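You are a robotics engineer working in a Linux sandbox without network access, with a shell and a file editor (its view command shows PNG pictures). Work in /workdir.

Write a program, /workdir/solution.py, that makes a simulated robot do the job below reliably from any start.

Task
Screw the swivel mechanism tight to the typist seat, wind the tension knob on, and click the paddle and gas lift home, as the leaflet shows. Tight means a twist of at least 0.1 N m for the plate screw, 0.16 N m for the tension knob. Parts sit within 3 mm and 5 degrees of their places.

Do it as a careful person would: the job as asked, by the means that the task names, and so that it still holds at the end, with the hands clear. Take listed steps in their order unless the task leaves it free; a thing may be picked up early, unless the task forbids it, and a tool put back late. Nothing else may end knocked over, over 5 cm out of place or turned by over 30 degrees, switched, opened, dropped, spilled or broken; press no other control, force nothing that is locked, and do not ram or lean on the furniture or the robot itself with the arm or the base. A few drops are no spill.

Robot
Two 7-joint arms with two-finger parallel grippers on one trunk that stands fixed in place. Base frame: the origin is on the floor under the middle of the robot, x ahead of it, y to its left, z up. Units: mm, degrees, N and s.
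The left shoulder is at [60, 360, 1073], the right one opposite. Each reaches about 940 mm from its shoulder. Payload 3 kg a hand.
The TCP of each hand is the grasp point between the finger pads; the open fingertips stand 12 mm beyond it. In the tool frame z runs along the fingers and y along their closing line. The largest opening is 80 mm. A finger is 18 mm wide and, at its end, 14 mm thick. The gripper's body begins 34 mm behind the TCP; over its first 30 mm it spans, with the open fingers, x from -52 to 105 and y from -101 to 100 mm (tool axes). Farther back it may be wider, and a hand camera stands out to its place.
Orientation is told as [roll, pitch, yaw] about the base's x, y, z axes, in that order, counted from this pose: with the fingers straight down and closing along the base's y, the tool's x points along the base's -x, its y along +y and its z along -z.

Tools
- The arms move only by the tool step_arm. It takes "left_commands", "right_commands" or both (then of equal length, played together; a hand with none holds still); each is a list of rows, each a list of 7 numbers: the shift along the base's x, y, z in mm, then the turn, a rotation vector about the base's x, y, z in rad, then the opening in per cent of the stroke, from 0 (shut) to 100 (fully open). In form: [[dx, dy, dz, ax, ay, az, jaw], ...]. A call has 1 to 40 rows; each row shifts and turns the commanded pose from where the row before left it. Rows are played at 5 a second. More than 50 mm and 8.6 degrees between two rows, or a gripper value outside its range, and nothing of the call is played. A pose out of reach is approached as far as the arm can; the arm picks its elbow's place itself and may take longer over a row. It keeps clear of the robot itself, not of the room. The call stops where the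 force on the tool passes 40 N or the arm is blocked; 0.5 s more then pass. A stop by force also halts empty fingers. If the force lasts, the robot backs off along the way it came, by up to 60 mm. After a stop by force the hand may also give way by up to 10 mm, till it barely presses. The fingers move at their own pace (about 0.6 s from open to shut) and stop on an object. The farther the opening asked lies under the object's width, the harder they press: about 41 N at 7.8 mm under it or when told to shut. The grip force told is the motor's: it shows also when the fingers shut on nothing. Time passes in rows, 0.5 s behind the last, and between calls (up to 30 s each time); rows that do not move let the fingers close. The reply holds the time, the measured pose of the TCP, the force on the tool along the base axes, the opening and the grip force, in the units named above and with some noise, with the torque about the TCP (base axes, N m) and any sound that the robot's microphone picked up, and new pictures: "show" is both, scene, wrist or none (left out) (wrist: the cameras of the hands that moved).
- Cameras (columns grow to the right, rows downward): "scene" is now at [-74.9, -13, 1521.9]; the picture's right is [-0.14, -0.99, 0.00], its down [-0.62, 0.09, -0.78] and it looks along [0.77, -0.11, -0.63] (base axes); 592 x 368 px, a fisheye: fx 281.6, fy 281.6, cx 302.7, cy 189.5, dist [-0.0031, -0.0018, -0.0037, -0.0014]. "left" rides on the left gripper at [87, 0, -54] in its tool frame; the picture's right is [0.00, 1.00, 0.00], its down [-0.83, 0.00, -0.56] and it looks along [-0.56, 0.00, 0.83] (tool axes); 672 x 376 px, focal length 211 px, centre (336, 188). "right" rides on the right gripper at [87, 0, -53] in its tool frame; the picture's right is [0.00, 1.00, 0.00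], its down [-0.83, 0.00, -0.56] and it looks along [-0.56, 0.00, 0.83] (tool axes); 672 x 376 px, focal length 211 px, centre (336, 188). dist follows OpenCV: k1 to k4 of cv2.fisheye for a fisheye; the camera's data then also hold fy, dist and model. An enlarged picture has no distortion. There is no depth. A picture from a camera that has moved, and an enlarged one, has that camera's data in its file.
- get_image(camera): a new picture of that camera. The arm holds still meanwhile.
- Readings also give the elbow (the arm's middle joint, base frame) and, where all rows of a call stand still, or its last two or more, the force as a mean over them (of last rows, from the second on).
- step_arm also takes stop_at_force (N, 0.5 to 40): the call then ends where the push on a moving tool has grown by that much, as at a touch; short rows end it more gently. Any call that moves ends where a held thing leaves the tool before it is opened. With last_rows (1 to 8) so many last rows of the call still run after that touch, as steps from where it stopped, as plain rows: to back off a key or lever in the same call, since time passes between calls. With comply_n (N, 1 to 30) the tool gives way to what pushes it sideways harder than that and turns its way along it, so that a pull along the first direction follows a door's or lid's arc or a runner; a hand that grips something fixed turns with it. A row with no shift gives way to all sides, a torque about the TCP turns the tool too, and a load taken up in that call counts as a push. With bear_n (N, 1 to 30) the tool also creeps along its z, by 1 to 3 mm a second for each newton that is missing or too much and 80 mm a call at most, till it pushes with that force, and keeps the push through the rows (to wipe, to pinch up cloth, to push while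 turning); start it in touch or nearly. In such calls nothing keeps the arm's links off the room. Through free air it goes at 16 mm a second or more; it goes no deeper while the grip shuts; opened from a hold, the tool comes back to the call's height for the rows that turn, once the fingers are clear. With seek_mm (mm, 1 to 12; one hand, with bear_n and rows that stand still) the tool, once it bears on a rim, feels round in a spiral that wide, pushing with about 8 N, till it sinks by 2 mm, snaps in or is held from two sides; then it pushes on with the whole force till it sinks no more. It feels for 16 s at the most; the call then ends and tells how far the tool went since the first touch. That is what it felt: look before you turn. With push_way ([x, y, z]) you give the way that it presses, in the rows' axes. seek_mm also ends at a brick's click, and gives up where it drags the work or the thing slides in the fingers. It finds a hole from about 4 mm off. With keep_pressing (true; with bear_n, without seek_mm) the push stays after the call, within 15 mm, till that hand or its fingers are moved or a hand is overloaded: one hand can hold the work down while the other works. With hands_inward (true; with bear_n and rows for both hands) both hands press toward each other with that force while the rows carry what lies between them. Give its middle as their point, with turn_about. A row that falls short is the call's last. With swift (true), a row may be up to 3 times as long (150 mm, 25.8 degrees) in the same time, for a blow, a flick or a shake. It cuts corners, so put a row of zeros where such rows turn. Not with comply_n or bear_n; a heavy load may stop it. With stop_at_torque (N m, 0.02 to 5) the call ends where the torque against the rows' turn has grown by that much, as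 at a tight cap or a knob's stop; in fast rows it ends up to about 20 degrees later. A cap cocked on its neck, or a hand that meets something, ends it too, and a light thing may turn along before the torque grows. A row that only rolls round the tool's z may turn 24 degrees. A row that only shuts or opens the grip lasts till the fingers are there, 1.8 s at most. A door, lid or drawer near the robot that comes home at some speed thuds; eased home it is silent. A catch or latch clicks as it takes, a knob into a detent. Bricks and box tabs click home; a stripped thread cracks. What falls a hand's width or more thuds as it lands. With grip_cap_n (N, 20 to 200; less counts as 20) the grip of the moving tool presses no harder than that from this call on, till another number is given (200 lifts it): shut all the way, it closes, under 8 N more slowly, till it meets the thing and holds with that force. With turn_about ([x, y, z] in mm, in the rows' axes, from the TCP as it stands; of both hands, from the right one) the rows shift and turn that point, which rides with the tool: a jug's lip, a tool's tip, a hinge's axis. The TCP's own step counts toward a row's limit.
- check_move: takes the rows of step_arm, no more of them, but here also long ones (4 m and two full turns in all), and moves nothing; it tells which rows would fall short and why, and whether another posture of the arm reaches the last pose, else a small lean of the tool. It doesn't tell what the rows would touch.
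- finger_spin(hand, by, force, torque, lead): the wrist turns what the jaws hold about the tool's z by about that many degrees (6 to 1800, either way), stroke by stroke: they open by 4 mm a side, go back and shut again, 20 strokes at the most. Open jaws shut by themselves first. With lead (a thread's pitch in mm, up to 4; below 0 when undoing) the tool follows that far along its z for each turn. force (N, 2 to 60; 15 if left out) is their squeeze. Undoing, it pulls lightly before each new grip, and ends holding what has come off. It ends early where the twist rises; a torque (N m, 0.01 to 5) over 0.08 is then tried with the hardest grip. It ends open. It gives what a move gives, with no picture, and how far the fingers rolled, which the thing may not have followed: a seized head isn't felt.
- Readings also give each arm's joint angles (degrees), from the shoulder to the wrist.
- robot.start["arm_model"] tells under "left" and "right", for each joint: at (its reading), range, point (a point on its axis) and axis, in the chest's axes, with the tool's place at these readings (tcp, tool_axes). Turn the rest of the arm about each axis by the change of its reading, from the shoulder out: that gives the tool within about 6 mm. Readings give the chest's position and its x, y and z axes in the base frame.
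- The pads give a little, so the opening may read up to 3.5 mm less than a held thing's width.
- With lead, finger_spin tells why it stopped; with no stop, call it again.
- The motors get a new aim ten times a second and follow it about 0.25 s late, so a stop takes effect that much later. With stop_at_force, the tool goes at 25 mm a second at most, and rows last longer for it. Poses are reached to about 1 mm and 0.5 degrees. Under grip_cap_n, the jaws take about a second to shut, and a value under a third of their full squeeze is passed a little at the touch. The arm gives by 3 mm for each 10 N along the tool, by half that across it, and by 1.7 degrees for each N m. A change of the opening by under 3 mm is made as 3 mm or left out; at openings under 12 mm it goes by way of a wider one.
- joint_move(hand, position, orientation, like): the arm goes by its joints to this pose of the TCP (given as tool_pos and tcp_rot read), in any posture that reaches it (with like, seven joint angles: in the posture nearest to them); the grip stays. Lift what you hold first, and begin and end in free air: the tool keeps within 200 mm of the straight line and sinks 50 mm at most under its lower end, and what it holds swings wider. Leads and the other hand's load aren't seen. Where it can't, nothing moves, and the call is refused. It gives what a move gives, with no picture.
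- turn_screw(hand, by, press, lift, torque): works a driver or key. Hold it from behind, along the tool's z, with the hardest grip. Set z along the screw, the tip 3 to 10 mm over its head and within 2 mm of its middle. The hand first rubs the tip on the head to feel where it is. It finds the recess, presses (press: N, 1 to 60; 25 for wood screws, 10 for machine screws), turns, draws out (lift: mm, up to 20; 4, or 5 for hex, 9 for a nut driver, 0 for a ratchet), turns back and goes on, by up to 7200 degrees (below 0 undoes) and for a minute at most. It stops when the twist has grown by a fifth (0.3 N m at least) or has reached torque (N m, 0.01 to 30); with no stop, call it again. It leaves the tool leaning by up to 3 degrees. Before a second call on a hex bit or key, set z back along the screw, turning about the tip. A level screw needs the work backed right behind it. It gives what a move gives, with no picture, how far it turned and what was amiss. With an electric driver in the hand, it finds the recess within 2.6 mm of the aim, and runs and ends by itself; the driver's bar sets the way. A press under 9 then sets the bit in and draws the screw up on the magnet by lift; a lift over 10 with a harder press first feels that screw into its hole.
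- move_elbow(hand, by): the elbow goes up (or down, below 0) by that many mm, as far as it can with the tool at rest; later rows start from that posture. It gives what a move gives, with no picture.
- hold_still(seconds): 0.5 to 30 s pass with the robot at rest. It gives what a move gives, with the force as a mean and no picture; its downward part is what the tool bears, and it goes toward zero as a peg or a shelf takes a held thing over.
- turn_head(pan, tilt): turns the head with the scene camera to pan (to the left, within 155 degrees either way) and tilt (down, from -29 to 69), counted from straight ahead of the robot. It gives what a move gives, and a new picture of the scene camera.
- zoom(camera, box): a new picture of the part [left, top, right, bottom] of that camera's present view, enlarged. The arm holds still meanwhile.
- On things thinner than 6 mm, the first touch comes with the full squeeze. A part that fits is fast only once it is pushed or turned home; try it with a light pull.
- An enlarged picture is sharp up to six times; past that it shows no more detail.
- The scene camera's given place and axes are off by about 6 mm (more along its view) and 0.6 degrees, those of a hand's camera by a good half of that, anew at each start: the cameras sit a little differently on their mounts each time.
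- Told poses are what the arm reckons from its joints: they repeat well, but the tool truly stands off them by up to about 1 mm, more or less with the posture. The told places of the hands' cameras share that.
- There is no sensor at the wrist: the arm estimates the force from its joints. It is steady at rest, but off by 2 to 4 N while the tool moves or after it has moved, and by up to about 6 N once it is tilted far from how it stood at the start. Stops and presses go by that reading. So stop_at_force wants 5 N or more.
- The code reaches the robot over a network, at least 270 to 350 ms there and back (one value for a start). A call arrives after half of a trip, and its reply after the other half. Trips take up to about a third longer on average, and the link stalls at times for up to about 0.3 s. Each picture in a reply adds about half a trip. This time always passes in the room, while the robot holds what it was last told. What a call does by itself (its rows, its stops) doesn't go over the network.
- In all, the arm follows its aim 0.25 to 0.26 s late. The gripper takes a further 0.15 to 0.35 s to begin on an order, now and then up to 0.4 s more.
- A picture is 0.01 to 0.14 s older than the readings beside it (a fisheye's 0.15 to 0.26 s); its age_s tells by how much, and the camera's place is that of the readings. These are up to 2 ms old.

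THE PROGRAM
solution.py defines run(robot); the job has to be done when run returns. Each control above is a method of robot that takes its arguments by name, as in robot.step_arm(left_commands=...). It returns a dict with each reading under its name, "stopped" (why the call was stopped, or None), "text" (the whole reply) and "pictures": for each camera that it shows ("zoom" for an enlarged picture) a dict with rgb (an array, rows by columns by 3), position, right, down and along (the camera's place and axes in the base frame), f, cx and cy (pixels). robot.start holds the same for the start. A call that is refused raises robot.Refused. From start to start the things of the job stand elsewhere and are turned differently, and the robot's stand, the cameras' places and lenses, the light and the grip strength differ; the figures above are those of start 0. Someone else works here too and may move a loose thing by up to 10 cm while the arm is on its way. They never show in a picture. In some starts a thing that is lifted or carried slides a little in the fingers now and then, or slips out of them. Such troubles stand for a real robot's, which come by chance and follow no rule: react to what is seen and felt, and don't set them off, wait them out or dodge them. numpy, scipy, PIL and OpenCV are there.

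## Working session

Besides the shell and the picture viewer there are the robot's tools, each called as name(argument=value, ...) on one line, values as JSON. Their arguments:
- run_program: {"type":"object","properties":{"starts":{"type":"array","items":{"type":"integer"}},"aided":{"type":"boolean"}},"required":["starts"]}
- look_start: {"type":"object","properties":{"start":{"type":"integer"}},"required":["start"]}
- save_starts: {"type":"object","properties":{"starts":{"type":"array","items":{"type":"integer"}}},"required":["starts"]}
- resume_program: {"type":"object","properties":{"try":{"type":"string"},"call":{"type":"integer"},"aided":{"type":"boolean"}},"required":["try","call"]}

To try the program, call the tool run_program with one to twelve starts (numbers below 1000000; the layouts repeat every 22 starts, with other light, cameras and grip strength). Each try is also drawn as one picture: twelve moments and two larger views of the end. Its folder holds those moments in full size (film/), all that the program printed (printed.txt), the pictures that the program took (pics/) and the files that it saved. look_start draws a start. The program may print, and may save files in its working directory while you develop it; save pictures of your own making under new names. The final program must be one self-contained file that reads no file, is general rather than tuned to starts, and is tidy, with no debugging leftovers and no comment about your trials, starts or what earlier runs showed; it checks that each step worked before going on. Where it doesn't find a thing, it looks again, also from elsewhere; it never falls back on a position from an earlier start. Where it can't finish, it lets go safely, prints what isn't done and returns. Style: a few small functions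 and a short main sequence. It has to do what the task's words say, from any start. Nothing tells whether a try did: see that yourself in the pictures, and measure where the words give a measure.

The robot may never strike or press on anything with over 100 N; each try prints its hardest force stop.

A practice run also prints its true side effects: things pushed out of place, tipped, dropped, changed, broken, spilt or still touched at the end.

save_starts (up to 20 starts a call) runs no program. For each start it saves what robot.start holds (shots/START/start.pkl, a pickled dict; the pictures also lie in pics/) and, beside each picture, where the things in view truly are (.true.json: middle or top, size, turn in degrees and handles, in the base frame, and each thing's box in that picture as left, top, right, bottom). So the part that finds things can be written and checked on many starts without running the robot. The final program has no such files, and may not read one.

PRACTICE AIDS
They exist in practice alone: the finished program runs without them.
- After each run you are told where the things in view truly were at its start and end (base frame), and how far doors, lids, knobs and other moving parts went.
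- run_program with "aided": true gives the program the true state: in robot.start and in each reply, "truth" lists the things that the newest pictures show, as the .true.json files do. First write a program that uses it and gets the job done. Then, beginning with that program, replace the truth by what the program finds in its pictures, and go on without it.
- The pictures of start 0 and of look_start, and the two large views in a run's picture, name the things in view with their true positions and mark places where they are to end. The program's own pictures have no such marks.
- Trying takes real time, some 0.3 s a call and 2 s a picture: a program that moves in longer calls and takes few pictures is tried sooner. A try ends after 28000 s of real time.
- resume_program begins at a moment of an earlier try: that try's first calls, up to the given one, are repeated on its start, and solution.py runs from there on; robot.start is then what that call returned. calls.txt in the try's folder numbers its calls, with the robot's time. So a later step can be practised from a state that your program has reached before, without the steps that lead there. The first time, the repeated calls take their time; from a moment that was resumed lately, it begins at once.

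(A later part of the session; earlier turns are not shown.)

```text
   shape bit 583 [-0.   1.6  0. ] [0.53, 0.44]
   shape circle 584 [-3.8 -4.5  0. ] [0.66]
   feel return_driver # 588 True [ 0.1 -0.4  3.7] [ 1.8 -2.2 -1.1]
 RECOVERED # 590
 inspect 592 mechanism True [665.3  36.2 794.8] y-96.9 [([662.0, 13.0, 825.0], -97.0, 0)]
seat right [665.1  35.7 794.8] y-96.6 [([665.0, 38.0, 767.0], -97.0, 0)]
driver [ 804.6 -262.7  739.8] [([805.0, -263.0, 899.0], -90.0, 0)]
   shape bit 601 [ 3.6 -1.2  0. ] [0.54, 0.41]
   head 603 (array([-0.6,  0.8, -0.1]), array([-5.2, 10.5]))
   feel drive # 605 True [-0.3  0.6  4. ] [-1.6 -0.6 -1.6]
TROUBLE # 613 drive < drive_screws
drive_screws: a screw did not go down tight
   shape bit 617 [0.2 0.4 0. ] [0.57, 0.48]
   shape circle 618 [ 1.1 -0.4  0. ] [0.66]
   feel return_driver # 623 True [ 0.2 -0.9  3.8] [ 0.8 -1.3  0.7]
 RECOVERED # 625
Not done: drive the screws tight; wind the tension knob on; click the paddle home; click the gas lift home

start 4: the program ran to its end; ended at 3003 s after 844 calls; force stops 0; side effects: none; picture: runs/044_start4/film.png
truly, at the start (base frame, mm): typist seat middle [718.0, 70.0, 767.0], turned -89.0 degrees; swivel mechanism middle [677.0, 403.0, 770.0], turned 45.0 degrees; plate screw middle [718.0, -317.0, 744.0], turned -177.0 degrees; plate screw middle [553.0, -229.0, 744.0], turned 162.0 degrees; plate screw middle [726.0, -282.0, 744.0], turned -96.0 degrees; plate screw middle [739.0, -189.0, 744.0], turned 79.0 degrees; tension knob middle [845.0, 315.0, 754.0], turned -85.0 degrees; lever paddle middle [904.0, 393.0, 750.0], turned -159.0 degrees; short gas lift middle [605.0, -359.0, 765.0], turned 121.0 degrees; electric cross screwdriver middle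 [805.0, -213.0, 899.0], turned -90.0 degrees; cross screwdriver middle [805.0, -298.0, 841.0], turned -90.0 degrees
truly, at the end (base frame, mm): typist seat middle [722.0, 95.0, 767.0], turned -91.0 degrees; swivel mechanism middle [677.0, 403.0, 770.0], turned 45.0 degrees; plate screw middle [651.0, -316.0, 744.0], turned 50.0 degrees; plate screw middle [601.0, 96.0, 799.0], turned -55.0 degrees; plate screw middle [595.0, 140.0, 799.0], turned -36.0 degrees; plate screw middle [594.0, 58.0, 799.0], turned 43.0 degrees; tension knob middle [845.0, 315.0, 754.0], turned -85.0 degrees; lever paddle middle [904.0, 393.0, 750.0], turned -159.0 degrees; short gas lift middle [605.0, -360.0, 765.0], turned 122.0 degrees; cross screwdriver middle [805.0, -298.0, 841.0], turned -90.0 degrees; electric cross screwdriver middle [805.0, -213.0, 899.0], turned -90.0 degrees; way bar (green end pushed in: it drives in; red: o middle [800.0, -213.0, 848.0], slid to 5.0 (shut -5.0, open 5.0); electric cross screwdriver shaft middle [806.0, -213.0, 795.0], turned to -0.0 degrees (shut 0.0, open 360.0); arm pad middle [776.0, -680.0, 754.0], turned -90.0 degrees
truly, parts that move: way bar (green end pushed in: it drives in; red: o slides from -5 (shut) to 5 (open) mm: 5 at the start, 5 to 5 on the way, 5 at the end; electric cross screwdriver shaft turns from 0 (shut) to 360 (open) degrees: -0 at the start, -0 to -0 on the way, -0 at the end
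78)]
 inspect 97 screw True [ 739.  -194.7  745.2] y-101.1 [([739.0, -189.0, 744.0], 79.0, 77)]
 carried False right screw # 97
 carried False left screw # 97
seat left [721.4  96.7 794.8] y-90.2 [([722.0, 95.0, 767.0], -91.0, 0)]
 take right screw [ 740.4 -194.2  745.2] y-97.8 lean [  7. -24.] cost 35.6 w 17.2 # 116
 carried True right screw # 124
 inspect 126 screw True [588.5  58.9 800.2] y172.8 [([594.0, 58.0, 799.0], 43.0, 78)]
 inspect 128 screw True [ 722.2 -277.3  745.2] y135.5 [([726.0, -282.0, 744.0], -96.0, 78)]
 take right screw [ 722.5 -277.9  745.2] y134.8 lean [ -5. -14.] cost 14.4 w 9.7 # 136
 carried True right screw # 146
 inspect 148 screw True [589.1 139.  800.2] y-164.1 [([595.0, 140.0, 799.0], -36.0, 78)]
 inspect 150 screw True [ 722.4 -311.7  745.2] y54.1 [([718.0, -317.0, 744.0], -177.0, 78)]
 take right screw [ 722.3 -311.5  745.2] y54.8 lean [ 11. -11.] cost 6.9 w 9.5 # 158
   #159 step_arm > heard: thud | stopped in row 12 (right hand): the held thing left the tool; the commanded pose is now the measured one
TROUBLE # 159 follow < cross < travel < put < carry < lay_ready < lay_screws
lay_screws: the right hand did not get where it should: stopped in row 12 (right hand): the held thing left the tool; the commanded pose is now the measured one
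 RECOVERED # 162
seat right [723.1  95.6 795. ] y-90.5 [([722.0, 95.0, 767.0], -91.0, 0)]
 inspect 170 screw False [ 672.2 -197.5  745.2] [([651.0, -316.0, 744.0], 50.0, 78)]
 inspect 174 screw False [ 655.8 -320.7  745.2] [([651.0, -316.0, 744.0], 50.0, 78)]
 inspect 303 screw False [1036.6 -123.9  745.2] [([806.0, -213.0, 795.0], None, None)]
 inspect 311 screw False [ 655.2 -320.4  745.2] [([651.0, -316.0, 744.0], 50.0, 78)]
 inspect 397 screw False [1023.2  -82.2  745.2] [([806.0, -213.0, 795.0], None, None)]
 inspect 587 screw False [687.2 405.4 745. ] [([595.0, 140.0, 799.0], -36.0, 78)]
 inspect 645 screw False [829.2 574.4 745. ] [([595.0, 140.0, 799.0], -36.0, 78)]
TROUBLE # 645 find < lay_ready < lay_screws
lay_screws: the screw was not found
 RECOVERED # 647
seat right [722.9  95.6 795. ] y-90.5 [([722.0, 95.0, 767.0], -91.0, 0)]
 inspect 654 screw False [ 672.2 -197.5  745.2] [([651.0, -316.0, 744.0], 50.0, 78)]
 inspect 658 screw False [ 655.8 -320.7  745.2] [([651.0, -316.0, 744.0], 50.0, 78)]
 inspect 787 screw False [1036.6 -124.3  745.2] [([806.0, -213.0, 795.0], None, None)]
 inspect 795 screw False [ 654.4 -321.2  745.2] [([651.0, -316.0, 744.0], 50.0, 78)]
DEV TIME LIMIT

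start 5: the program ran to its end; ended at 1542 s after 559 calls; force stops 0; side effects: none; picture: runs/044_start5/film.png
truly, at the start (base frame, mm): typist seat middle [731.0, 9.0, 767.0], turned -90.0 degrees; swivel mechanism middle [675.0, 309.0, 770.0], turned 88.0 degrees; plate screw middle [533.0, -99.0, 744.0], turned -14.0 degrees; plate screw middle [550.0, -60.0, 744.0], turned 91.0 degrees; plate screw middle [648.0, -421.0, 744.0], turned -150.0 degrees; plate screw middle [726.0, -280.0, 744.0], turned 167.0 degrees; tension knob middle [801.0, 301.0, 754.0], turned -42.0 degrees; lever paddle middle [885.0, 331.0, 750.0], turned -180.0 degrees; short gas lift middle [547.0, -404.0, 765.0], turned 89.0 degrees; electric cross screwdriver middle [805.0, -263.0, 899.0], turned -90.0 degrees; way bar (green end pushed in: it drives in; red: o middle [800.0, -263.0, 848.0], slid to 5.0 (shut -5.0, open 5.0); cross screwdriver middle [805.0, -348.0, 841.0], turned -90.0 degrees; electric cross screwdriver shaft middle [806.0, -263.0, 795.0], turned to -0.0 degrees (shut 0.0, open 360.0)
truly, at the end (base frame, mm): typist seat middle [652.0, 6.0, 767.0], turned -94.0 degrees; swivel mechanism middle [650.0, -17.0, 825.0], turned -94.0 degrees; plate screw middle [590.0, -45.0, 793.0], turned 110.0 degrees; plate screw middle [714.0, 73.0, 793.0], turned -40.0 degrees; plate screw middle [598.0, 66.0, 793.0], turned 33.0 degrees; plate screw middle [705.0, -67.0, 793.0], turned 134.0 degrees; tension knob middle [610.0, 10.0, 855.0], turned -69.0 degrees; lever paddle middle [639.0, -148.0, 831.0], turned -95.0 degrees; short gas lift middle [678.0, 5.0, 923.0], turned 166.0 degrees
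truly, parts that move: way bar (green end pushed in: it drives in; red: o slides from -5 (shut) to 5 (open) mm: 5 at the start, 5 to 5 on the way, 5 at the end; electric cross screwdriver shaft turns from 0 (shut) to 360 (open) degrees: -0 at the start, -7672.7 to -0 on the way, -7672.7 at the end
2]
   feel mate # 474 True [0.  0.6 8.7] [0.9 0.8 0.8]
  mate knob # 474 [ 0.   0.6 -6.3]
   #475 finger_spin > fingers rolled: 1060.0 | strokes: 7
   #476 finger_spin > fingers rolled: 900.0 | strokes: 6
   #477 finger_spin > fingers rolled: 184.0 | strokes: 4 | stopped: the twist at the wrist rose to the torque asked for
   feel touch_top # 481 True [-0.4 -0.4 15.9] [1.  1.  0.5]
  top knob left 0.9 [([609.0, 10.0, 855.0], -69.0, 0)]
CHECKPOINT wind_knob call 484 clock 1342.0
 inspect 486 mechanism True [649.5   6.9 793.9] y-93.5 [([650.0, -17.0, 825.0], -94.0, 0)]
seat left [650.    6.9 793.9] y-93.4 [([652.0, 6.0, 767.0], -94.0, 0)]
 inspect 488 paddle True [913.3 330.5 738.9] y90.4 [([885.0, 331.0, 750.0], -180.0, 0)]
 take left paddle [915.1 331.4 738.9] y90.5 lean [  0. -25.] cost 10.3 w 18.0 # 495
 carried True left paddle # 501
 inspect 503 paddle True [604.3 246.5 738.9] y0.2 [([607.0, 278.0, 750.0], 90.0, 0)]
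 take left paddle [604.8 247.3 738.9] y0.4 lean [ 0. -0.] cost 2.0 w 17.3 # 510
   shape tab 512 [-0.1 -0.4  0. ] [0.64, 0.49]
   feel mate # 514 True [ 0.6  1.1 16.6] [1.2 0.6 0.3]
  mate paddle # 514 [ 0.6  1.1 -8.4]
   bear fit_paddle 10 [ 640.7 -116.9  837.6] [-0.4  4.9 10.6]
   feel touch_top # 521 True [-0.1 -0.4 14.2] [0.3 1.3 1.3]
  top paddle right -0.8 [([638.0, -148.0, 833.0], -95.0, 0)]
   bear press_home 15 [ 640.7 -117.   854.7] [-5.3 -0.5 15.8]
   #524 step_arm > heard: snap
   bear press_home 22 [ 640.4 -116.9  853.7] [-8.  -1.3 22.4]
CHECKPOINT fit_paddle call 527 clock 1456.9
 inspect 529 gas lift True [ 617.7 -334.1  856. ] y-0.0 [([616.0, -335.0, 841.0], 128.0, 0)]
 inspect 531 mechanism True [652.5   8.  795. ] y-93.6 [([650.0, -17.0, 825.0], -94.0, 0)]
seat right [653.   8. 795.] y-93.5 [([652.0, 6.0, 767.0], -94.0, 0)]
 take right gas lift [ 621.5 -334.8  856. ] y-8.0 lean [-0.  0.] cost 0.0 w 46.3 # 538
   feel mate # 543 False [ 1.3  0.5 -0.8] [ 1.   0.3 -6.4]
  mate gas lift # 543 [  1.3   0.5 -14.8]
   bear sink_lift 10 [ 681.     7.1 1001. ] [ 1.3 -0.1  3.7]
 sunk [680.3   6.6 939.2] [([678.0, 5.0, 924.0], 166.0, 0)]
   feel touch_top # 551 True [ 1.6 -1.8 23.8] [-0.9  0.   0.9]
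  top gas lift left 8.8 [([678.0, 5.0, 924.0], 166.0, 0)]
   bear press_home 15 [ 683.3    5.5 1033.5] [-1.9  0.1 14.2]
   bear press_home 22 [ 683.     6.4 1033.2] [-1.5  0.7 23.2]
   #555 step_arm > heard: snap
   bear press_home 30 [ 682.5    5.2 1032.4] [-4.1  1.7 30.3]
CHECKPOINT fit_lift call 558 clock 1536.0
The seat is assembled.

start 6: the program ran to its end; ended at 989 s after 456 calls; force stops 0; side effects: none; picture: runs/044_start6/film.png
truly, at the start (base frame, mm): typist seat middle [764.0, 83.0, 767.0], turned -92.0 degrees; swivel mechanism middle [618.0, 398.0, 770.0], turned -84.0 degrees; plate screw middle [554.0, -314.0, 744.0], turned -130.0 degrees; plate screw middle [536.0, -191.0, 744.0], turned -97.0 degrees; plate screw middle [565.0, -100.0, 744.0], turned -55.0 degrees; plate screw middle [554.0, 26.0, 744.0], turned -68.0 degrees; tension knob middle [875.0, 315.0, 754.0], turned -144.0 degrees; lever paddle middle [901.0, 464.0, 750.0], turned 154.0 degrees; short gas lift middle [672.0, -251.0, 765.0], turned -84.0 degrees; electric cross screwdriver middle [805.0, -162.0, 899.0], turned -90.0 degrees; cross screwdriver middle [805.0, -247.0, 841.0], turned -90.0 degrees; way bar (green end pushed in: it drives in; red: o middle [800.0, -162.0, 848.0], slid to 5.0 (shut -5.0, open 5.0); electric cross screwdriver shaft middle [806.0, -162.0, 795.0], turned to -0.0 degrees (shut 0.0, open 360.0)
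truly, at the end (base frame, mm): typist seat middle [654.0, 80.0, 767.0], turned -93.0 degrees; swivel mechanism middle [652.0, 57.0, 825.0], turned -93.0 degrees; plate screw middle [599.0, 139.0, 798.0], turned 89.0 degrees; plate screw middle [593.0, 27.0, 793.0], turned -33.0 degrees; plate screw middle [708.0, 7.0, 793.0], turned -15.0 degrees; plate screw middle [715.0, 147.0, 798.0], turned 54.0 degrees; tension knob middle [875.0, 315.0, 754.0], turned -144.0 degrees; lever paddle middle [901.0, 464.0, 750.0], turned 154.0 degrees; short gas lift middle [672.0, -251.0, 765.0], turned -84.0 degrees
truly, parts that move: way bar (green end pushed in: it drives in; red: o slides from -5 (shut) to 5 (open) mm: 5 at the start, -5 to 5 on the way, -5 at the end; electric cross screwdriver shaft turns from 0 (shut) to 360 (open) degrees: -0 at the start, -3792.6 to -0 on the way, -3792.6 at the end
ock 776.0
 inspect 345 mechanism True [658.1  86.6 795.6] y-90.9 [([658.0, 62.0, 825.0], -91.0, 0)]
seat right [658.5  86.7 795.6] y-90.9 [([659.0, 85.0, 767.0], -91.0, 0)]
driver [ 803.8 -161.8  740.6] [([805.0, -162.0, 899.0], -90.0, 0), ([806.0, -162.0, 795.0], None, None)]
   shape bit 354 [5.  0.4 0. ] [0.58, 0.38]
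   head 356 (array([-0.3, -0.8, -0.3]), array([ 2.6, -0.2]))
   feel drive # 360 True [0.5 0.4 5.8] [-3.7 -1.2 -2. ]
   #364 step_arm > heard: click
  driven # 366
   shape bit 368 [-0.   0.4  0. ] [0.58, 0.57]
   head 370 (array([-6.4, -4.6, -0.2]), array([1. , 3.1]))
   feel drive # 372 True [ 0.4 -0.1  5.9] [-1.4  0.1 -3.6]
TROUBLE # 381 drive < drive_screws
drive_screws: a screw did not go down tight
   shape bit 385 [ 2.  -0.4  0. ] [0.6, 0.41]
   shape circle 386 [1.  0.5 0. ] [0.65]
   feel return_driver # 391 True [ 0.2  0.4 57.2] [-0.4  0.5 -2.8]
drive_screws: the driver did not go into its rack
   shape bit 395 [0.4 0.2 0. ] [0.57, 0.55]
   shape circle 396 [0.8 0.7 0. ] [0.64]
   feel return_driver # 398 True [ 2.3 -1.2 57.1] [ 1.1 -0.8 -2.5]
drive_screws: the driver did not go into its rack
   shape bit 402 [19.2  0.8  0. ] [0.58, 0.58]
   shape circle 403 [1.  0.7 0. ] [0.64]
   feel return_driver # 412 True [ 2.1 -0.9 66.2] [-1.3 -1.3 -4.5]
drive_screws: the driver did not go into its rack
   shape bit 416 [ 0.2 -0.2  0. ] [0.6, 0.52]
   shape circle 417 None [0.26]
drive_screws: the hole in the rack was not seen
   shape bit 421 [-0.6 -0.6  0. ] [0.63, 0.49]
   shape circle 422 None [0.35, 0.27]
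drive_screws: the hole in the rack was not seen
   shape bit 426 [-0.6 -0.   0. ] [0.61, 0.46]
   shape circle 427 None [0.21]
g: the hole in the rack was not seen
   shape bit 431 [0.6 0.2 0. ] [0.61, 0.45]
   shape circle 432 None [0.23]
g: the hole in the rack was not seen
   shape bit 436 [0.2 0.6 0. ] [0.63, 0.44]
   shape circle 437 None [0.25, 0.21]
g: the hole in the rack was not seen
   shape bit 441 [-0.2 -1.2  0. ] [0.6, 0.5]
   shape circle 442 None [0.27]
g: the hole in the rack was not seen
   shape bit 446 [-0.  -0.8  0. ] [0.61, 0.61]
   shape circle 447 None [0.21]
g: the hole in the rack was not seen
   shape bit 451 [0.8 0.4 0. ] [0.62, 0.48]
   shape circle 452 None []
g: the hole in the rack was not seen
   feel stand_clear # 453 True [  0.1   0.8 267.5] [-1.9 -0.8 -2.4]
   #454 step_arm > heard: click, thud
Not done: drive the screws tight; wind the tension knob on; click the paddle home; click the gas lift home

start 7: the program ran to its end; ended at 401 s after 174 calls; force stops 0; side effects: none; picture: runs/044_start7/film.png
truly, at the start (base frame, mm): typist seat middle [738.0, -136.0, 767.0], turned -92.0 degrees; swivel mechanism middle [622.0, 274.0, 770.0], turned 84.0 degrees; plate screw middle [543.0, -346.0, 744.0], turned 92.0 degrees; plate screw middle [679.0, -479.0, 744.0], turned -116.0 degrees; plate screw middle [549.0, -155.0, 744.0], turned -71.0 degrees; tension knob middle [588.0, 113.0, 754.0], turned 175.0 degrees; lever paddle middle [852.0, 166.0, 750.0], turned -169.0 degrees; short gas lift middle [542.0, -484.0, 765.0], turned 79.0 degrees; electric cross screwdriver middle [805.0, -362.0, 899.0], turned -90.0 degrees; cross screwdriver middle [805.0, -447.0, 841.0], turned -90.0 degrees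; way bar (green end pushed in: it drives in; red: o middle [800.0, -362.0, 848.0], slid to 5.0 (shut -5.0, open 5.0)
truly, at the end (base frame, mm): typist seat middle [738.0, -136.0, 767.0], turned -92.0 degrees; swivel mechanism middle [622.0, 274.0, 770.0], turned 84.0 degrees; plate screw middle [612.0, -133.0, 799.0], turned 49.0 degrees; plate screw middle [607.0, -217.0, 799.0], turned -55.0 degrees; plate screw middle [612.0, -175.0, 799.0], turned -52.0 degrees; tension knob middle [588.0, 113.0, 754.0], turned 175.0 degrees; lever paddle middle [852.0, 166.0, 750.0], turned -169.0 degrees; short gas lift middle [542.0, -484.0, 765.0], turned 79.0 degrees; stool castor middle [597.0, 537.0, 782.0], turned -90.0 degrees
truly, parts that move: way bar (green end pushed in: it drives in; red: o slides from -5 (shut) to 5 (open) mm: 5 at the start, 5 to 5 on the way, 5 at the end; electric cross screwdriver shaft turns from 0 (shut) to 360 (open) degrees: -0 at the start, -0 to -0 on the way, -0 at the end
[ 539.1 -348.7  744.6] y-139.1 [([543.0, -346.0, 744.0], 92.0, 78)]
 take right screw [ 538.5 -349.1  744.6] y-139.7 lean [-14.  14.] cost 5.0 w 9.4 # 83
 carried True right screw # 89
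 inspect 91 screw True [ 605.5 -131.6  799.6] y176.3 [([612.0, -133.0, 799.0], 49.0, 78)]
 inspect 93 screw True [ 684.7 -477.   744.6] y12.4 [([679.0, -479.0, 744.0], -116.0, 78)]
 take right screw [ 685.5 -476.7  744.6] y12.6 lean [ 0. -0.] cost 0.0 w 9.8 # 101
 carried True right screw # 107
 inspect 109 screw True [607.4 -90.2 799.6] y180.0 [([614.0, -91.0, 799.0], 49.0, 78)]
 inspect 111 screw True [ 677.5 -402.1  744.6] y46.8 [([673.0, -408.0, 744.0], 175.0, 78)]
 take right screw [ 678.  -401.9  744.6] y46.9 lean [ 7. -7.] cost 1.2 w 9.4 # 119
 carried True right screw # 128
 inspect 130 screw True [ 606.1 -173.5  799.6] y177.8 [([612.0, -175.0, 799.0], -52.0, 78)]
 inspect 132 screw True [ 542.6 -152.4  744.6] y160.7 [([549.0, -155.0, 744.0], -71.0, 78)]
 take right screw [ 546.8 -153.8  744.6] y161.1 lean [-13. -38.] cost 5.0 w 9.6 # 140
 carried True right screw # 147
 inspect 149 screw True [ 600.7 -216.4  799.6] y177.6 [([607.0, -217.0, 799.0], -55.0, 78)]
CHECKPOINT lay_screws call 149 clock 351.1
seat right [ 737.9 -134.3  794.4] y-91.4 [([738.0, -136.0, 767.0], -92.0, 0)]
TROUBLE # 151 slide_seat < bring_seat_near
bring_seat_near: the seat could not be moved
 RECOVERED # 153
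seat right [ 737.8 -134.4  794.4] y-91.4 [([738.0, -136.0, 767.0], -92.0, 0)]
TROUBLE # 155 slide_seat < bring_seat_near
bring_seat_near: the seat could not be moved
 RECOVERED # 157
seat right [ 737.9 -134.4  794.4] y-91.4 [([738.0, -136.0, 767.0], -92.0, 0)]
TROUBLE # 159 slide_seat < bring_seat_near
bring_seat_near: the seat could not be moved
 RECOVERED # 161
seat right [ 738.  -134.4  794.4] y-91.4 [([738.0, -136.0, 767.0], -92.0, 0)]
TROUBLE # 163 slide_seat < bring_seat_near
bring_seat_near: the seat could not be moved
 RECOVERED # 165
seat right [ 738.  -134.3  794.4] y-91.4 [([738.0, -136.0, 767.0], -92.0, 0)]
TROUBLE # 167 slide_seat < bring_seat_near
bring_seat_near: the seat could not be moved
 RECOVERED # 169
seat right [ 737.8 -134.5  794.4] y-91.4 [([738.0, -136.0, 767.0], -92.0, 0)]
TROUBLE # 171 slide_seat < bring_seat_near
bring_seat_near: the seat could not be moved
 RECOVERED # 173
Not done: draw the seat near; set the mechanism on the seat; stand the screws in their holes; drive the screws tight; wind the tension knob on; click the paddle home; click the gas lift home

start 8: the program ran to its end; ended at 671 s after 220 calls; force stops 0; side effects: none; picture: runs/044_start8/film.png
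truly, at the start (base frame, mm): typist seat middle [740.0, 69.0, 767.0], turned -84.0 degrees; swivel mechanism middle [629.0, 405.0, 770.0], turned 145.0 degrees; plate screw middle [555.0, -230.0, 744.0], turned -107.0 degrees; plate screw middle [743.0, -212.0, 744.0], turned 159.0 degrees; plate screw middle [533.0, -78.0, 744.0], turned -153.0 degrees; plate screw middle [726.0, -284.0, 744.0], turned 38.0 degrees; tension knob middle [878.0, 347.0, 754.0], turned 40.0 degrees; lever paddle middle [897.0, 431.0, 750.0], turned -10.0 degrees; short gas lift middle [583.0, -361.0, 765.0], turned -140.0 degrees; electric cross screwdriver middle [805.0, -213.0, 899.0], turned -90.0 degrees; cross screwdriver middle [805.0, -298.0, 841.0], turned -90.0 degrees; way bar (green end pushed in: it drives in; red: o middle [800.0, -213.0, 848.0], slid to 5.0 (shut -5.0, open 5.0); electric cross screwdriver shaft middle [806.0, -213.0, 795.0], turned to -0.0 degrees (shut 0.0, open 360.0)
truly, at the end (base frame, mm): typist seat middle [750.0, 146.0, 767.0], turned -88.0 degrees; swivel mechanism middle [624.0, 446.0, 770.0], turned -170.0 degrees; plate screw middle [632.0, 143.0, 799.0], turned -59.0 degrees; plate screw middle [743.0, -212.0, 744.0], turned 159.0 degrees; plate screw middle [637.0, 62.0, 799.0], turned -53.0 degrees; plate screw middle [726.0, -284.0, 744.0], turned 38.0 degrees; tension knob middle [878.0, 347.0, 754.0], turned 40.0 degrees; lever paddle middle [897.0, 431.0, 750.0], turned -10.0 degrees; short gas lift middle [583.0, -361.0, 765.0], turned -140.0 degrees
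truly, parts that move: way bar (green end pushed in: it drives in; red: o slides from -5 (shut) to 5 (open) mm: 5 at the start, 5 to 5 on the way, 5 at the end; electric cross screwdriver shaft turns from 0 (shut) to 360 (open) degrees: -0 at the start, -0 to -0 on the way, -0 at the end
e [ 745.2 -217.   744.9] y-73.3 [([743.0, -212.0, 744.0], 159.0, 78)]
 carried False right screw # 172
 carried False left screw # 172
 inspect 175 knob True [877.1 346.9 740.1] y-35.8 [([878.0, 347.0, 754.0], 40.0, 0)]
 carried False left knob # 175
TROUBLE # 175 set_aside < slide_seat < make_room < lay_ready < lay_screws
lay_screws: no free place for the knob
 RECOVERED # 177
seat right [750.5 146.7 794.7] y-88.5 [([750.0, 146.0, 767.0], -88.0, 0)]
 inspect 182 screw True [ 745.3 -217.1  744.9] y-73.3 [([743.0, -212.0, 744.0], 159.0, 78)]
 carried False right screw # 182
 carried False left screw # 182
 inspect 185 knob True [877.3 346.9 740.1] y-11.8 [([878.0, 347.0, 754.0], 40.0, 0)]
 carried False left knob # 185
TROUBLE # 185 set_aside < slide_seat < make_room < lay_ready < lay_screws
lay_screws: no free place for the knob
 RECOVERED # 187
seat right [750.4 146.7 794.7] y-88.5 [([750.0, 146.0, 767.0], -88.0, 0)]
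 inspect 192 screw True [ 745.4 -216.9  744.9] y-72.5 [([743.0, -212.0, 744.0], 159.0, 78)]
 carried False right screw # 192
 carried False left screw # 192
 inspect 195 knob True [877.4 346.6 740.1] y13.4 [([878.0, 347.0, 754.0], 40.0, 0)]
 carried False left knob # 195
TROUBLE # 195 set_aside < slide_seat < make_room < lay_ready < lay_screws
lay_screws: no free place for the knob
 RECOVERED # 197
seat right [750.5 146.5 794.7] y-88.5 [([750.0, 146.0, 767.0], -88.0, 0)]
 inspect 202 screw True [ 745.3 -217.   744.9] y-73.1 [([743.0, -212.0, 744.0], 159.0, 78)]
 carried False right screw # 202
 carried False left screw # 202
 inspect 205 knob True [877.3 346.7 740.1] y36.0 [([878.0, 347.0, 754.0], 40.0, 0)]
 carried False left knob # 205
TROUBLE # 205 set_aside < slide_seat < make_room < lay_ready < lay_screws
lay_screws: no free place for the knob
 RECOVERED # 207
seat right [750.7 146.6 794.7] y-88.6 [([750.0, 146.0, 767.0], -88.0, 0)]
 inspect 214 screw True [ 745.6 -217.4  744.9] y-71.1 [([743.0, -212.0, 744.0], 159.0, 78)]
 carried False right screw # 214
 carried False left screw # 214
 inspect 217 knob True [877.3 346.9 740.1] y-35.9 [([878.0, 347.0, 754.0], 40.0, 0)]
 carried False left knob # 217
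TROUBLE # 217 set_aside < slide_seat < make_room < lay_ready < lay_screws
lay_screws: no free place for the knob
 RECOVERED # 219
Not done: lay the screws ready; draw the seat near; set the mechanism on the seat; stand the screws in their holes; drive the screws tight; wind the tension knob on; click the paddle home; click the gas lift home

start 9: the program ran to its end; ended at 1986 s after 824 calls; force stops 1, the hardest at 40 N; side effects: none; picture: runs/044_start9/film.png
truly, at the start (base frame, mm): typist seat middle [752.0, 130.0, 767.0], turned 87.0 degrees; swivel mechanism middle [672.0, 451.0, 770.0], turned -2.0 degrees; plate screw middle [565.0, -295.0, 744.0], turned 76.0 degrees; plate screw middle [648.0, -80.0, 744.0], turned 93.0 degrees; plate screw middle [557.0, -166.0, 744.0], turned 176.0 degrees; plate screw middle [547.0, -245.0, 744.0], turned 158.0 degrees; tension knob middle [900.0, 351.0, 754.0], turned -94.0 degrees; lever paddle middle [904.0, 460.0, 750.0], turned 81.0 degrees; short gas lift middle [687.0, -305.0, 765.0], turned -116.0 degrees; electric cross screwdriver middle [805.0, -162.0, 899.0], turned -90.0 degrees; cross screwdriver middle [805.0, -247.0, 841.0], turned -90.0 degrees; way bar (green end pushed in: it drives in; red: o middle [800.0, -162.0, 848.0], slid to 5.0 (shut -5.0, open 5.0); electric cross screwdriver shaft middle [806.0, -162.0, 795.0], turned to -0.0 degrees (shut 0.0, open 360.0)
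truly, at the end (base frame, mm): typist seat middle [660.0, 87.0, 767.0], turned 86.0 degrees; swivel mechanism middle [662.0, 110.0, 825.0], turned 86.0 degrees; plate screw middle [722.0, 138.0, 793.0], turned 4.0 degrees; plate screw middle [714.0, 26.0, 793.0], turned 33.0 degrees; plate screw middle [598.0, 20.0, 793.0], turned -17.0 degrees; tension knob middle [702.0, 83.0, 856.0], turned 47.0 degrees; lever paddle middle [576.0, 330.0, 750.0], turned 172.0 degrees; short gas lift middle [687.0, -305.0, 765.0], turned -116.0 degrees
truly, parts that move: way bar (green end pushed in: it drives in; red: o slides from -5 (shut) to 5 (open) mm: 5 at the start, 5 to 5 on the way, 5 at the end; electric cross screwdriver shaft turns from 0 (shut) to 360 (open) degrees: -0 at the start, -7734.6 to -0 on the way, -7734.6 at the end
0, 750.0], -6.0, 0)]
 take left paddle [604.9 325.  740.1] y-96.2 lean [0. 0.] cost 18.3 w 21.2 # 677
 carried True left paddle # 683
 inspect 685 paddle True [604.7 325.4 740.1] y-96.0 [([636.0, 323.0, 750.0], -6.0, 0)]
 take left paddle [605.1 325.6 740.1] y-96.6 lean [0. 0.] cost 13.2 w 21.2 # 692
 carried True left paddle # 705
 inspect 707 paddle True [604.1 325.8 740.1] y-95.4 [([636.0, 324.0, 750.0], -5.0, 0)]
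 take left paddle [604.6 326.2 740.1] y-95.9 lean [-0.  0.] cost 13.3 w 21.0 # 714
 carried True left paddle # 720
TROUBLE # 720 fetch < bring_over < fit_paddle
fit_paddle: no hand finds a way to bring the paddle to its place
 RECOVERED # 722
 inspect 724 mechanism True [659.8  84.6 795.1] y85.7 [([662.0, 110.0, 825.0], 86.0, 0)]
seat left [659.6  84.9 795.1] y85.7 [([660.0, 87.0, 767.0], 86.0, 0)]
 inspect 726 paddle True [604.8 324.1 740.1] y-95.2 [([636.0, 323.0, 750.0], -5.0, 0)]
 take left paddle [605.1 324.5 740.1] y-95.5 lean [0. 0.] cost 13.6 w 21.2 # 733
 carried True left paddle # 739
 inspect 741 paddle True [604.5 325.3 740.1] y-95.2 [([636.0, 324.0, 750.0], -5.0, 0)]
 take left paddle [604.4 325.7 740.1] y-95.7 lean [-0.  0.] cost 16.9 w 21.0 # 748
 carried True left paddle # 755
 inspect 757 paddle True [604.5 324.1 740.1] y-95.6 [([636.0, 322.0, 750.0], -5.0, 0)]
 take left paddle [604.7 324.3 740.1] y-95.2 lean [0. 0.] cost 13.7 w 21.2 # 764
 carried True left paddle # 771
TROUBLE # 771 fetch < bring_over < fit_paddle
fit_paddle: no hand finds a way to bring the paddle to its place
 RECOVERED # 773
 inspect 775 mechanism True [659.9  84.7 795.1] y85.6 [([662.0, 110.0, 825.0], 86.0, 0)]
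seat left [659.7  85.  795.1] y85.6 [([660.0, 87.0, 767.0], 86.0, 0)]
 inspect 777 paddle True [604.9 321.5 740.1] y83.4 [([575.0, 327.0, 750.0], 174.0, 0)]
 take left paddle [605.2 322.5 740.1] y84.5 lean [-0. -0.] cost 17.9 w 21.2 # 784
 carried True left paddle # 790
 inspect 792 paddle True [604.9 324.8 740.1] y82.7 [([576.0, 330.0, 750.0], 173.0, 0)]
 take left paddle [605.1 325.1 740.1] y83.2 lean [-0.  0.] cost 19.2 w 21.2 # 799
 carried True left paddle # 806
 inspect 808 paddle True [605.2 325.4 740.1] y82.1 [([575.0, 331.0, 750.0], 172.0, 0)]
 take left paddle [604.8 325.5 740.1] y82.6 lean [-0. -0.] cost 17.0 w 21.0 # 815
 carried True left paddle # 821
TROUBLE # 821 fetch < bring_over < fit_paddle
fit_paddle: no hand finds a way to bring the paddle to its place
 RECOVERED # 823
Not done: click the paddle home; click the gas lift home

start 10: the program ran to its end; ended at 1277 s after 561 calls; force stops 0; side effects: none; picture: runs/044_start10/film.png
truly, at the start (base frame, mm): typist seat middle [712.0, 141.0, 767.0], turned -92.0 degrees; swivel mechanism middle [717.0, 454.0, 770.0], turned -96.0 degrees; plate screw middle [680.0, -199.0, 744.0], turned 59.0 degrees; plate screw middle [569.0, -81.0, 744.0], turned -149.0 degrees; plate screw middle [520.0, -197.0, 744.0], turned -174.0 degrees; plate screw middle [539.0, -155.0, 744.0], turned -58.0 degrees; tension knob middle [945.0, 364.0, 754.0], turned -154.0 degrees; lever paddle middle [921.0, 464.0, 750.0], turned -139.0 degrees; short gas lift middle [566.0, -311.0, 765.0], turned -49.0 degrees; electric cross screwdriver middle [805.0, -163.0, 899.0], turned -90.0 degrees; cross screwdriver middle [805.0, -248.0, 841.0], turned -90.0 degrees; way bar (green end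 pushed in: it drives in; red: o middle [800.0, -163.0, 848.0], slid to 5.0 (shut -5.0, open 5.0); electric cross screwdriver shaft middle [806.0, -163.0, 795.0], turned to -0.0 degrees (shut 0.0, open 360.0)
truly, at the end (base frame, mm): typist seat middle [655.0, 93.0, 767.0], turned -90.0 degrees; swivel mechanism middle [655.0, 71.0, 825.0], turned -90.0 degrees; plate screw middle [597.0, 149.0, 798.0], turned 70.0 degrees; plate screw middle [713.0, 23.0, 793.0], turned 53.0 degrees; plate screw middle [713.0, 163.0, 793.0], turned 19.0 degrees; plate screw middle [597.0, 37.0, 793.0], turned -19.0 degrees; tension knob middle [945.0, 364.0, 754.0], turned -154.0 degrees; lever paddle middle [921.0, 464.0, 750.0], turned -139.0 degrees; short gas lift middle [566.0, -311.0, 765.0], turned -49.0 degrees
truly, parts that move: way bar (green end pushed in: it drives in; red: o slides from -5 (shut) to 5 (open) mm: 5 at the start, 5 to 5 on the way, 5 at the end; electric cross screwdriver shaft turns from 0 (shut) to 360 (open) degrees: -0 at the start, -16802 to -0 on the way, -16801.3 at the end

   shape circle 422 [ 0.5 -1.9  0. ] [0.63]
   feel return_driver # 427 True [0.1 0.8 2.8] [ 1.5 -2.4  0. ]
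 RECOVERED # 429
 inspect 431 mechanism True [656.8  95.4 795.1] y-89.8 [([657.0, 72.0, 825.0], -90.0, 0)]
seat right [657.2  94.8 795.1] y-89.9 [([656.0, 94.0, 767.0], -89.0, 0)]
driver [ 810.4 -160.4  740.1] [([809.0, -161.0, 899.0], -90.0, 2), ([806.0, -162.0, 795.0], None, None)]
   shape bit 440 [-2.8 -1.   0. ] [0.51, 0.47]
   head 442 (array([-0.7, -0.9,  0.1]), array([-10.5,  -8.5]))
   feel drive # 444 True [0.  0.1 3.6] [-0.2 -2.3 -1.3]
TROUBLE # 453 drive < drive_screws
drive_screws: a screw did not go down tight
   shape bit 457 [-2.2 -0.   0. ] [0.53, 0.42]
   shape circle 458 [-5.7 -1.6  0. ] [0.65]
   feel return_driver # 462 True [0.4 0.  3.6] [ 1.7 -3.7  0.9]
 RECOVERED # 464
 inspect 466 mechanism True [657.   95.5 795.1] y-89.8 [([657.0, 72.0, 825.0], -90.0, 0)]
seat right [657.4  94.8 795.1] y-89.9 [([656.0, 94.0, 767.0], -89.0, 0)]
driver [ 802.9 -161.3  740.1] [([804.0, -162.0, 899.0], -90.0, 1), ([805.0, -162.0, 795.0], None, None)]
   shape bit 475 [ 4.4 -1.4  0. ] [0.56, 0.44]
   head 477 (array([-1.2, -1.6, -0.1]), array([-11.2,   2.4]))
   feel drive # 481 True [0.4 0.  2.5] [ 0.5 -1.6 -0.5]
TROUBLE # 490 drive < drive_screws
drive_screws: a screw did not go down tight
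   shape bit 494 [-0.2  0.4  0. ] [0.6, 0.5]
   shape circle 495 [ 2.2 -1.8  0. ] [0.68]
   feel return_driver # 500 True [-0.4 -1.3  2.5] [ 1.3 -2.   0.8]
 RECOVERED # 502
 inspect 504 mechanism True [656.4  95.3 795.1] y-89.8 [([657.0, 72.0, 825.0], -90.0, 0)]
seat right [656.8  94.7 795.1] y-89.8 [([656.0, 94.0, 767.0], -89.0, 0)]
driver [ 805.4 -164.   740.1] [([806.0, -164.0, 899.0], -90.0, 0), ([806.0, -163.0, 795.0], None, None)]
   shape bit 513 [0.4 1.6 0. ] [0.61, 0.5]
   head 515 (array([-0.8, -1.3,  0.1]), array([-9.7, -4.5]))
   feel drive # 519 True [ 0.6 -0.5  4.8] [ 0.1 -2.6  0.4]
   #526 step_arm > heard: click
  driven # 528
   shape bit 530 [1.8 0.6 0. ] [0.53, 0.44]
   head 532 (array([-0.6, -0.8, -0. ]), array([-0.5, -3.6]))
   feel drive # 537 True [ 0.8 -0.1  8. ] [-1.3 -2.3 -1.2]
TROUBLE # 546 drive < drive_screws
drive_screws: a screw did not go down tight
   shape bit 550 [-1.2 -0.8  0. ] [0.53, 0.53]
   shape circle 551 [-0.3  1.   0. ] [0.68]
   feel return_driver # 558 True [ 0.5 -0.1  4.9] [-1.1 -2.2 -0.5]
 RECOVERED # 560
Not done: drive the screws tight; wind the tension knob on; click the paddle home; click the gas lift home

start 11: the program ran to its end; ended at 1588 s after 629 calls; force stops 0; side effects: none; picture: runs/044_start11/film.png
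truly, at the start (base frame, mm): typist seat middle [758.0, -1.0, 767.0], turned 179.0 degrees; swivel mechanism middle [645.0, 359.0, 770.0], turned -104.0 degrees; plate screw middle [524.0, -161.0, 744.0], turned -140.0 degrees; plate screw middle [571.0, -403.0, 744.0], turned -58.0 degrees; plate screw middle [683.0, -295.0, 744.0], turned -168.0 degrees; tension knob middle [853.0, 244.0, 754.0], turned 52.0 degrees; lever paddle middle [902.0, 380.0, 750.0], turned 149.0 degrees; short gas lift middle [689.0, -383.0, 765.0], turned -114.0 degrees; electric cross screwdriver middle [805.0, -262.0, 899.0], turned -90.0 degrees; cross screwdriver middle [805.0, -347.0, 841.0], turned -90.0 degrees; way bar (green end pushed in: it drives in; red: o middle [800.0, -262.0, 848.0], slid to 5.0 (shut -5.0, open 5.0); electric cross screwdriver shaft middle [806.0, -262.0, 795.0], turned to -0.0 degrees (shut 0.0, open 360.0)
truly, at the end (base frame, mm): typist seat middle [658.0, 28.0, 767.0], turned 178.0 degrees; swivel mechanism middle [635.0, 28.0, 825.0], turned 178.0 degrees; plate screw middle [727.0, -32.0, 798.0], turned -149.0 degrees; plate screw middle [587.0, -28.0, 793.0], turned 133.0 degrees; plate screw middle [604.0, 87.0, 798.0], turned 60.0 degrees; tension knob middle [853.0, 244.0, 754.0], turned 52.0 degrees; lever paddle middle [902.0, 380.0, 750.0], turned 149.0 degrees; short gas lift middle [689.0, -383.0, 765.0], turned -114.0 degrees
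truly, parts that move: way bar (green end pushed in: it drives in; red: o slides from -5 (shut) to 5 (open) mm: 5 at the start, 5 to 5 on the way, 5 at the end; electric cross screwdriver shaft turns from 0 (shut) to 360 (open) degrees: -0 at the start, -20036 to -0 on the way, -20036 at the end
]), array([-11.9,  12.1]))
   feel drive # 497 True [0.7 1.  3.7] [ 0.   2.5 -2.1]
TROUBLE # 505 drive < drive_screws
drive_screws: a screw did not go down tight
   shape bit 509 [-0.4  1.   0. ] [0.52, 0.43]
   shape circle 510 [-3.6 -0.6  0. ] [0.66]
   feel return_driver # 513 True [0.2 1.4 3.8] [-0.2  1.8 -1. ]
 RECOVERED # 515
 inspect 517 mechanism True [659.4  26.7 795.1] y177.3 [([635.0, 28.0, 825.0], 178.0, 0)]
seat right [659.4  27.2 795.1] y177.7 [([658.0, 28.0, 767.0], 178.0, 0)]
driver [ 809.1 -258.8  740.1] [([808.0, -260.0, 899.0], -90.0, 2), ([806.0, -262.0, 795.0], None, None)]
   shape bit 526 [-3.2 -3.   0. ] [0.56, 0.47]
   head 528 (array([-1.5, -2.7, -0.1]), array([-6. ,  4.3]))
   feel drive # 533 True [-0.1 -0.5  3.6] [-0.7  2.  -2.2]
TROUBLE # 542 drive < drive_screws
drive_screws: a screw did not go down tight
   shape bit 546 [-0.4  0.6  0. ] [0.5, 0.4]
   shape circle 547 [-3.4 -4.4  0. ] [0.66]
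   feel return_driver # 550 True [0.8 0.7 3.8] [ 0.1  1.8 -1.1]
 RECOVERED # 552
 inspect 554 mechanism True [658.3  26.1 795.1] y177.7 [([635.0, 28.0, 825.0], 178.0, 0)]
seat right [658.3  26.6 795.1] y178.0 [([658.0, 28.0, 767.0], 178.0, 0)]
driver [ 804.4 -258.7  740.1] [([805.0, -260.0, 899.0], -91.0, 1), ([805.0, -262.0, 795.0], None, None)]
   shape bit 563 [ 2.4 -4.2  0. ] [0.57, 0.41]
   head 565 (array([-0.5, -1.9,  0.1]), array([-9.6,  7. ]))
   feel drive # 570 True [-0.7  0.2  2.8] [ 0.5  1.3 -1.7]
TROUBLE # 578 drive < drive_screws
drive_screws: a screw did not go down tight
   shape bit 582 [-1.8  3.2  0. ] [0.61, 0.53]
   shape circle 583 [ 1.4 -4.5  0. ] [0.67]
   feel return_driver # 587 True [ 1.8 -0.6  3.1] [-0.3  2.4 -0.9]
 RECOVERED # 589
 inspect 591 mechanism True [659.4  27.  795.1] y177.6 [([635.0, 28.0, 825.0], 178.0, 0)]
seat right [659.4  27.5 795.1] y177.9 [([658.0, 28.0, 767.0], 178.0, 0)]
driver [ 809.9 -264.7  740.1] [([809.0, -264.0, 899.0], -90.0, 1), ([806.0, -263.0, 795.0], None, None)]
   shape bit 600 [-2.   1.8  0. ] [0.54, 0.49]
   head 602 (array([-2.3, -2.1, -0.1]), array([-0.3,  1. ]))
   feel drive # 608 True [0.2 0.  3.5] [ 0.6  1.7 -1.9]
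TROUBLE # 617 drive < drive_screws
drive_screws: a screw did not go down tight
   shape bit 621 [-0.4 -0.8  0. ] [0.48, 0.4]
   shape circle 622 [-4.1  1.7  0. ] [0.68]
   feel return_driver # 625 False [ 0.2 -0.1  3.7] [-1.1  2.9  3.1]
 RECOVERED # 628
Not done: drive the screws tight; wind the tension knob on; click the paddle home; click the gas lift home
```

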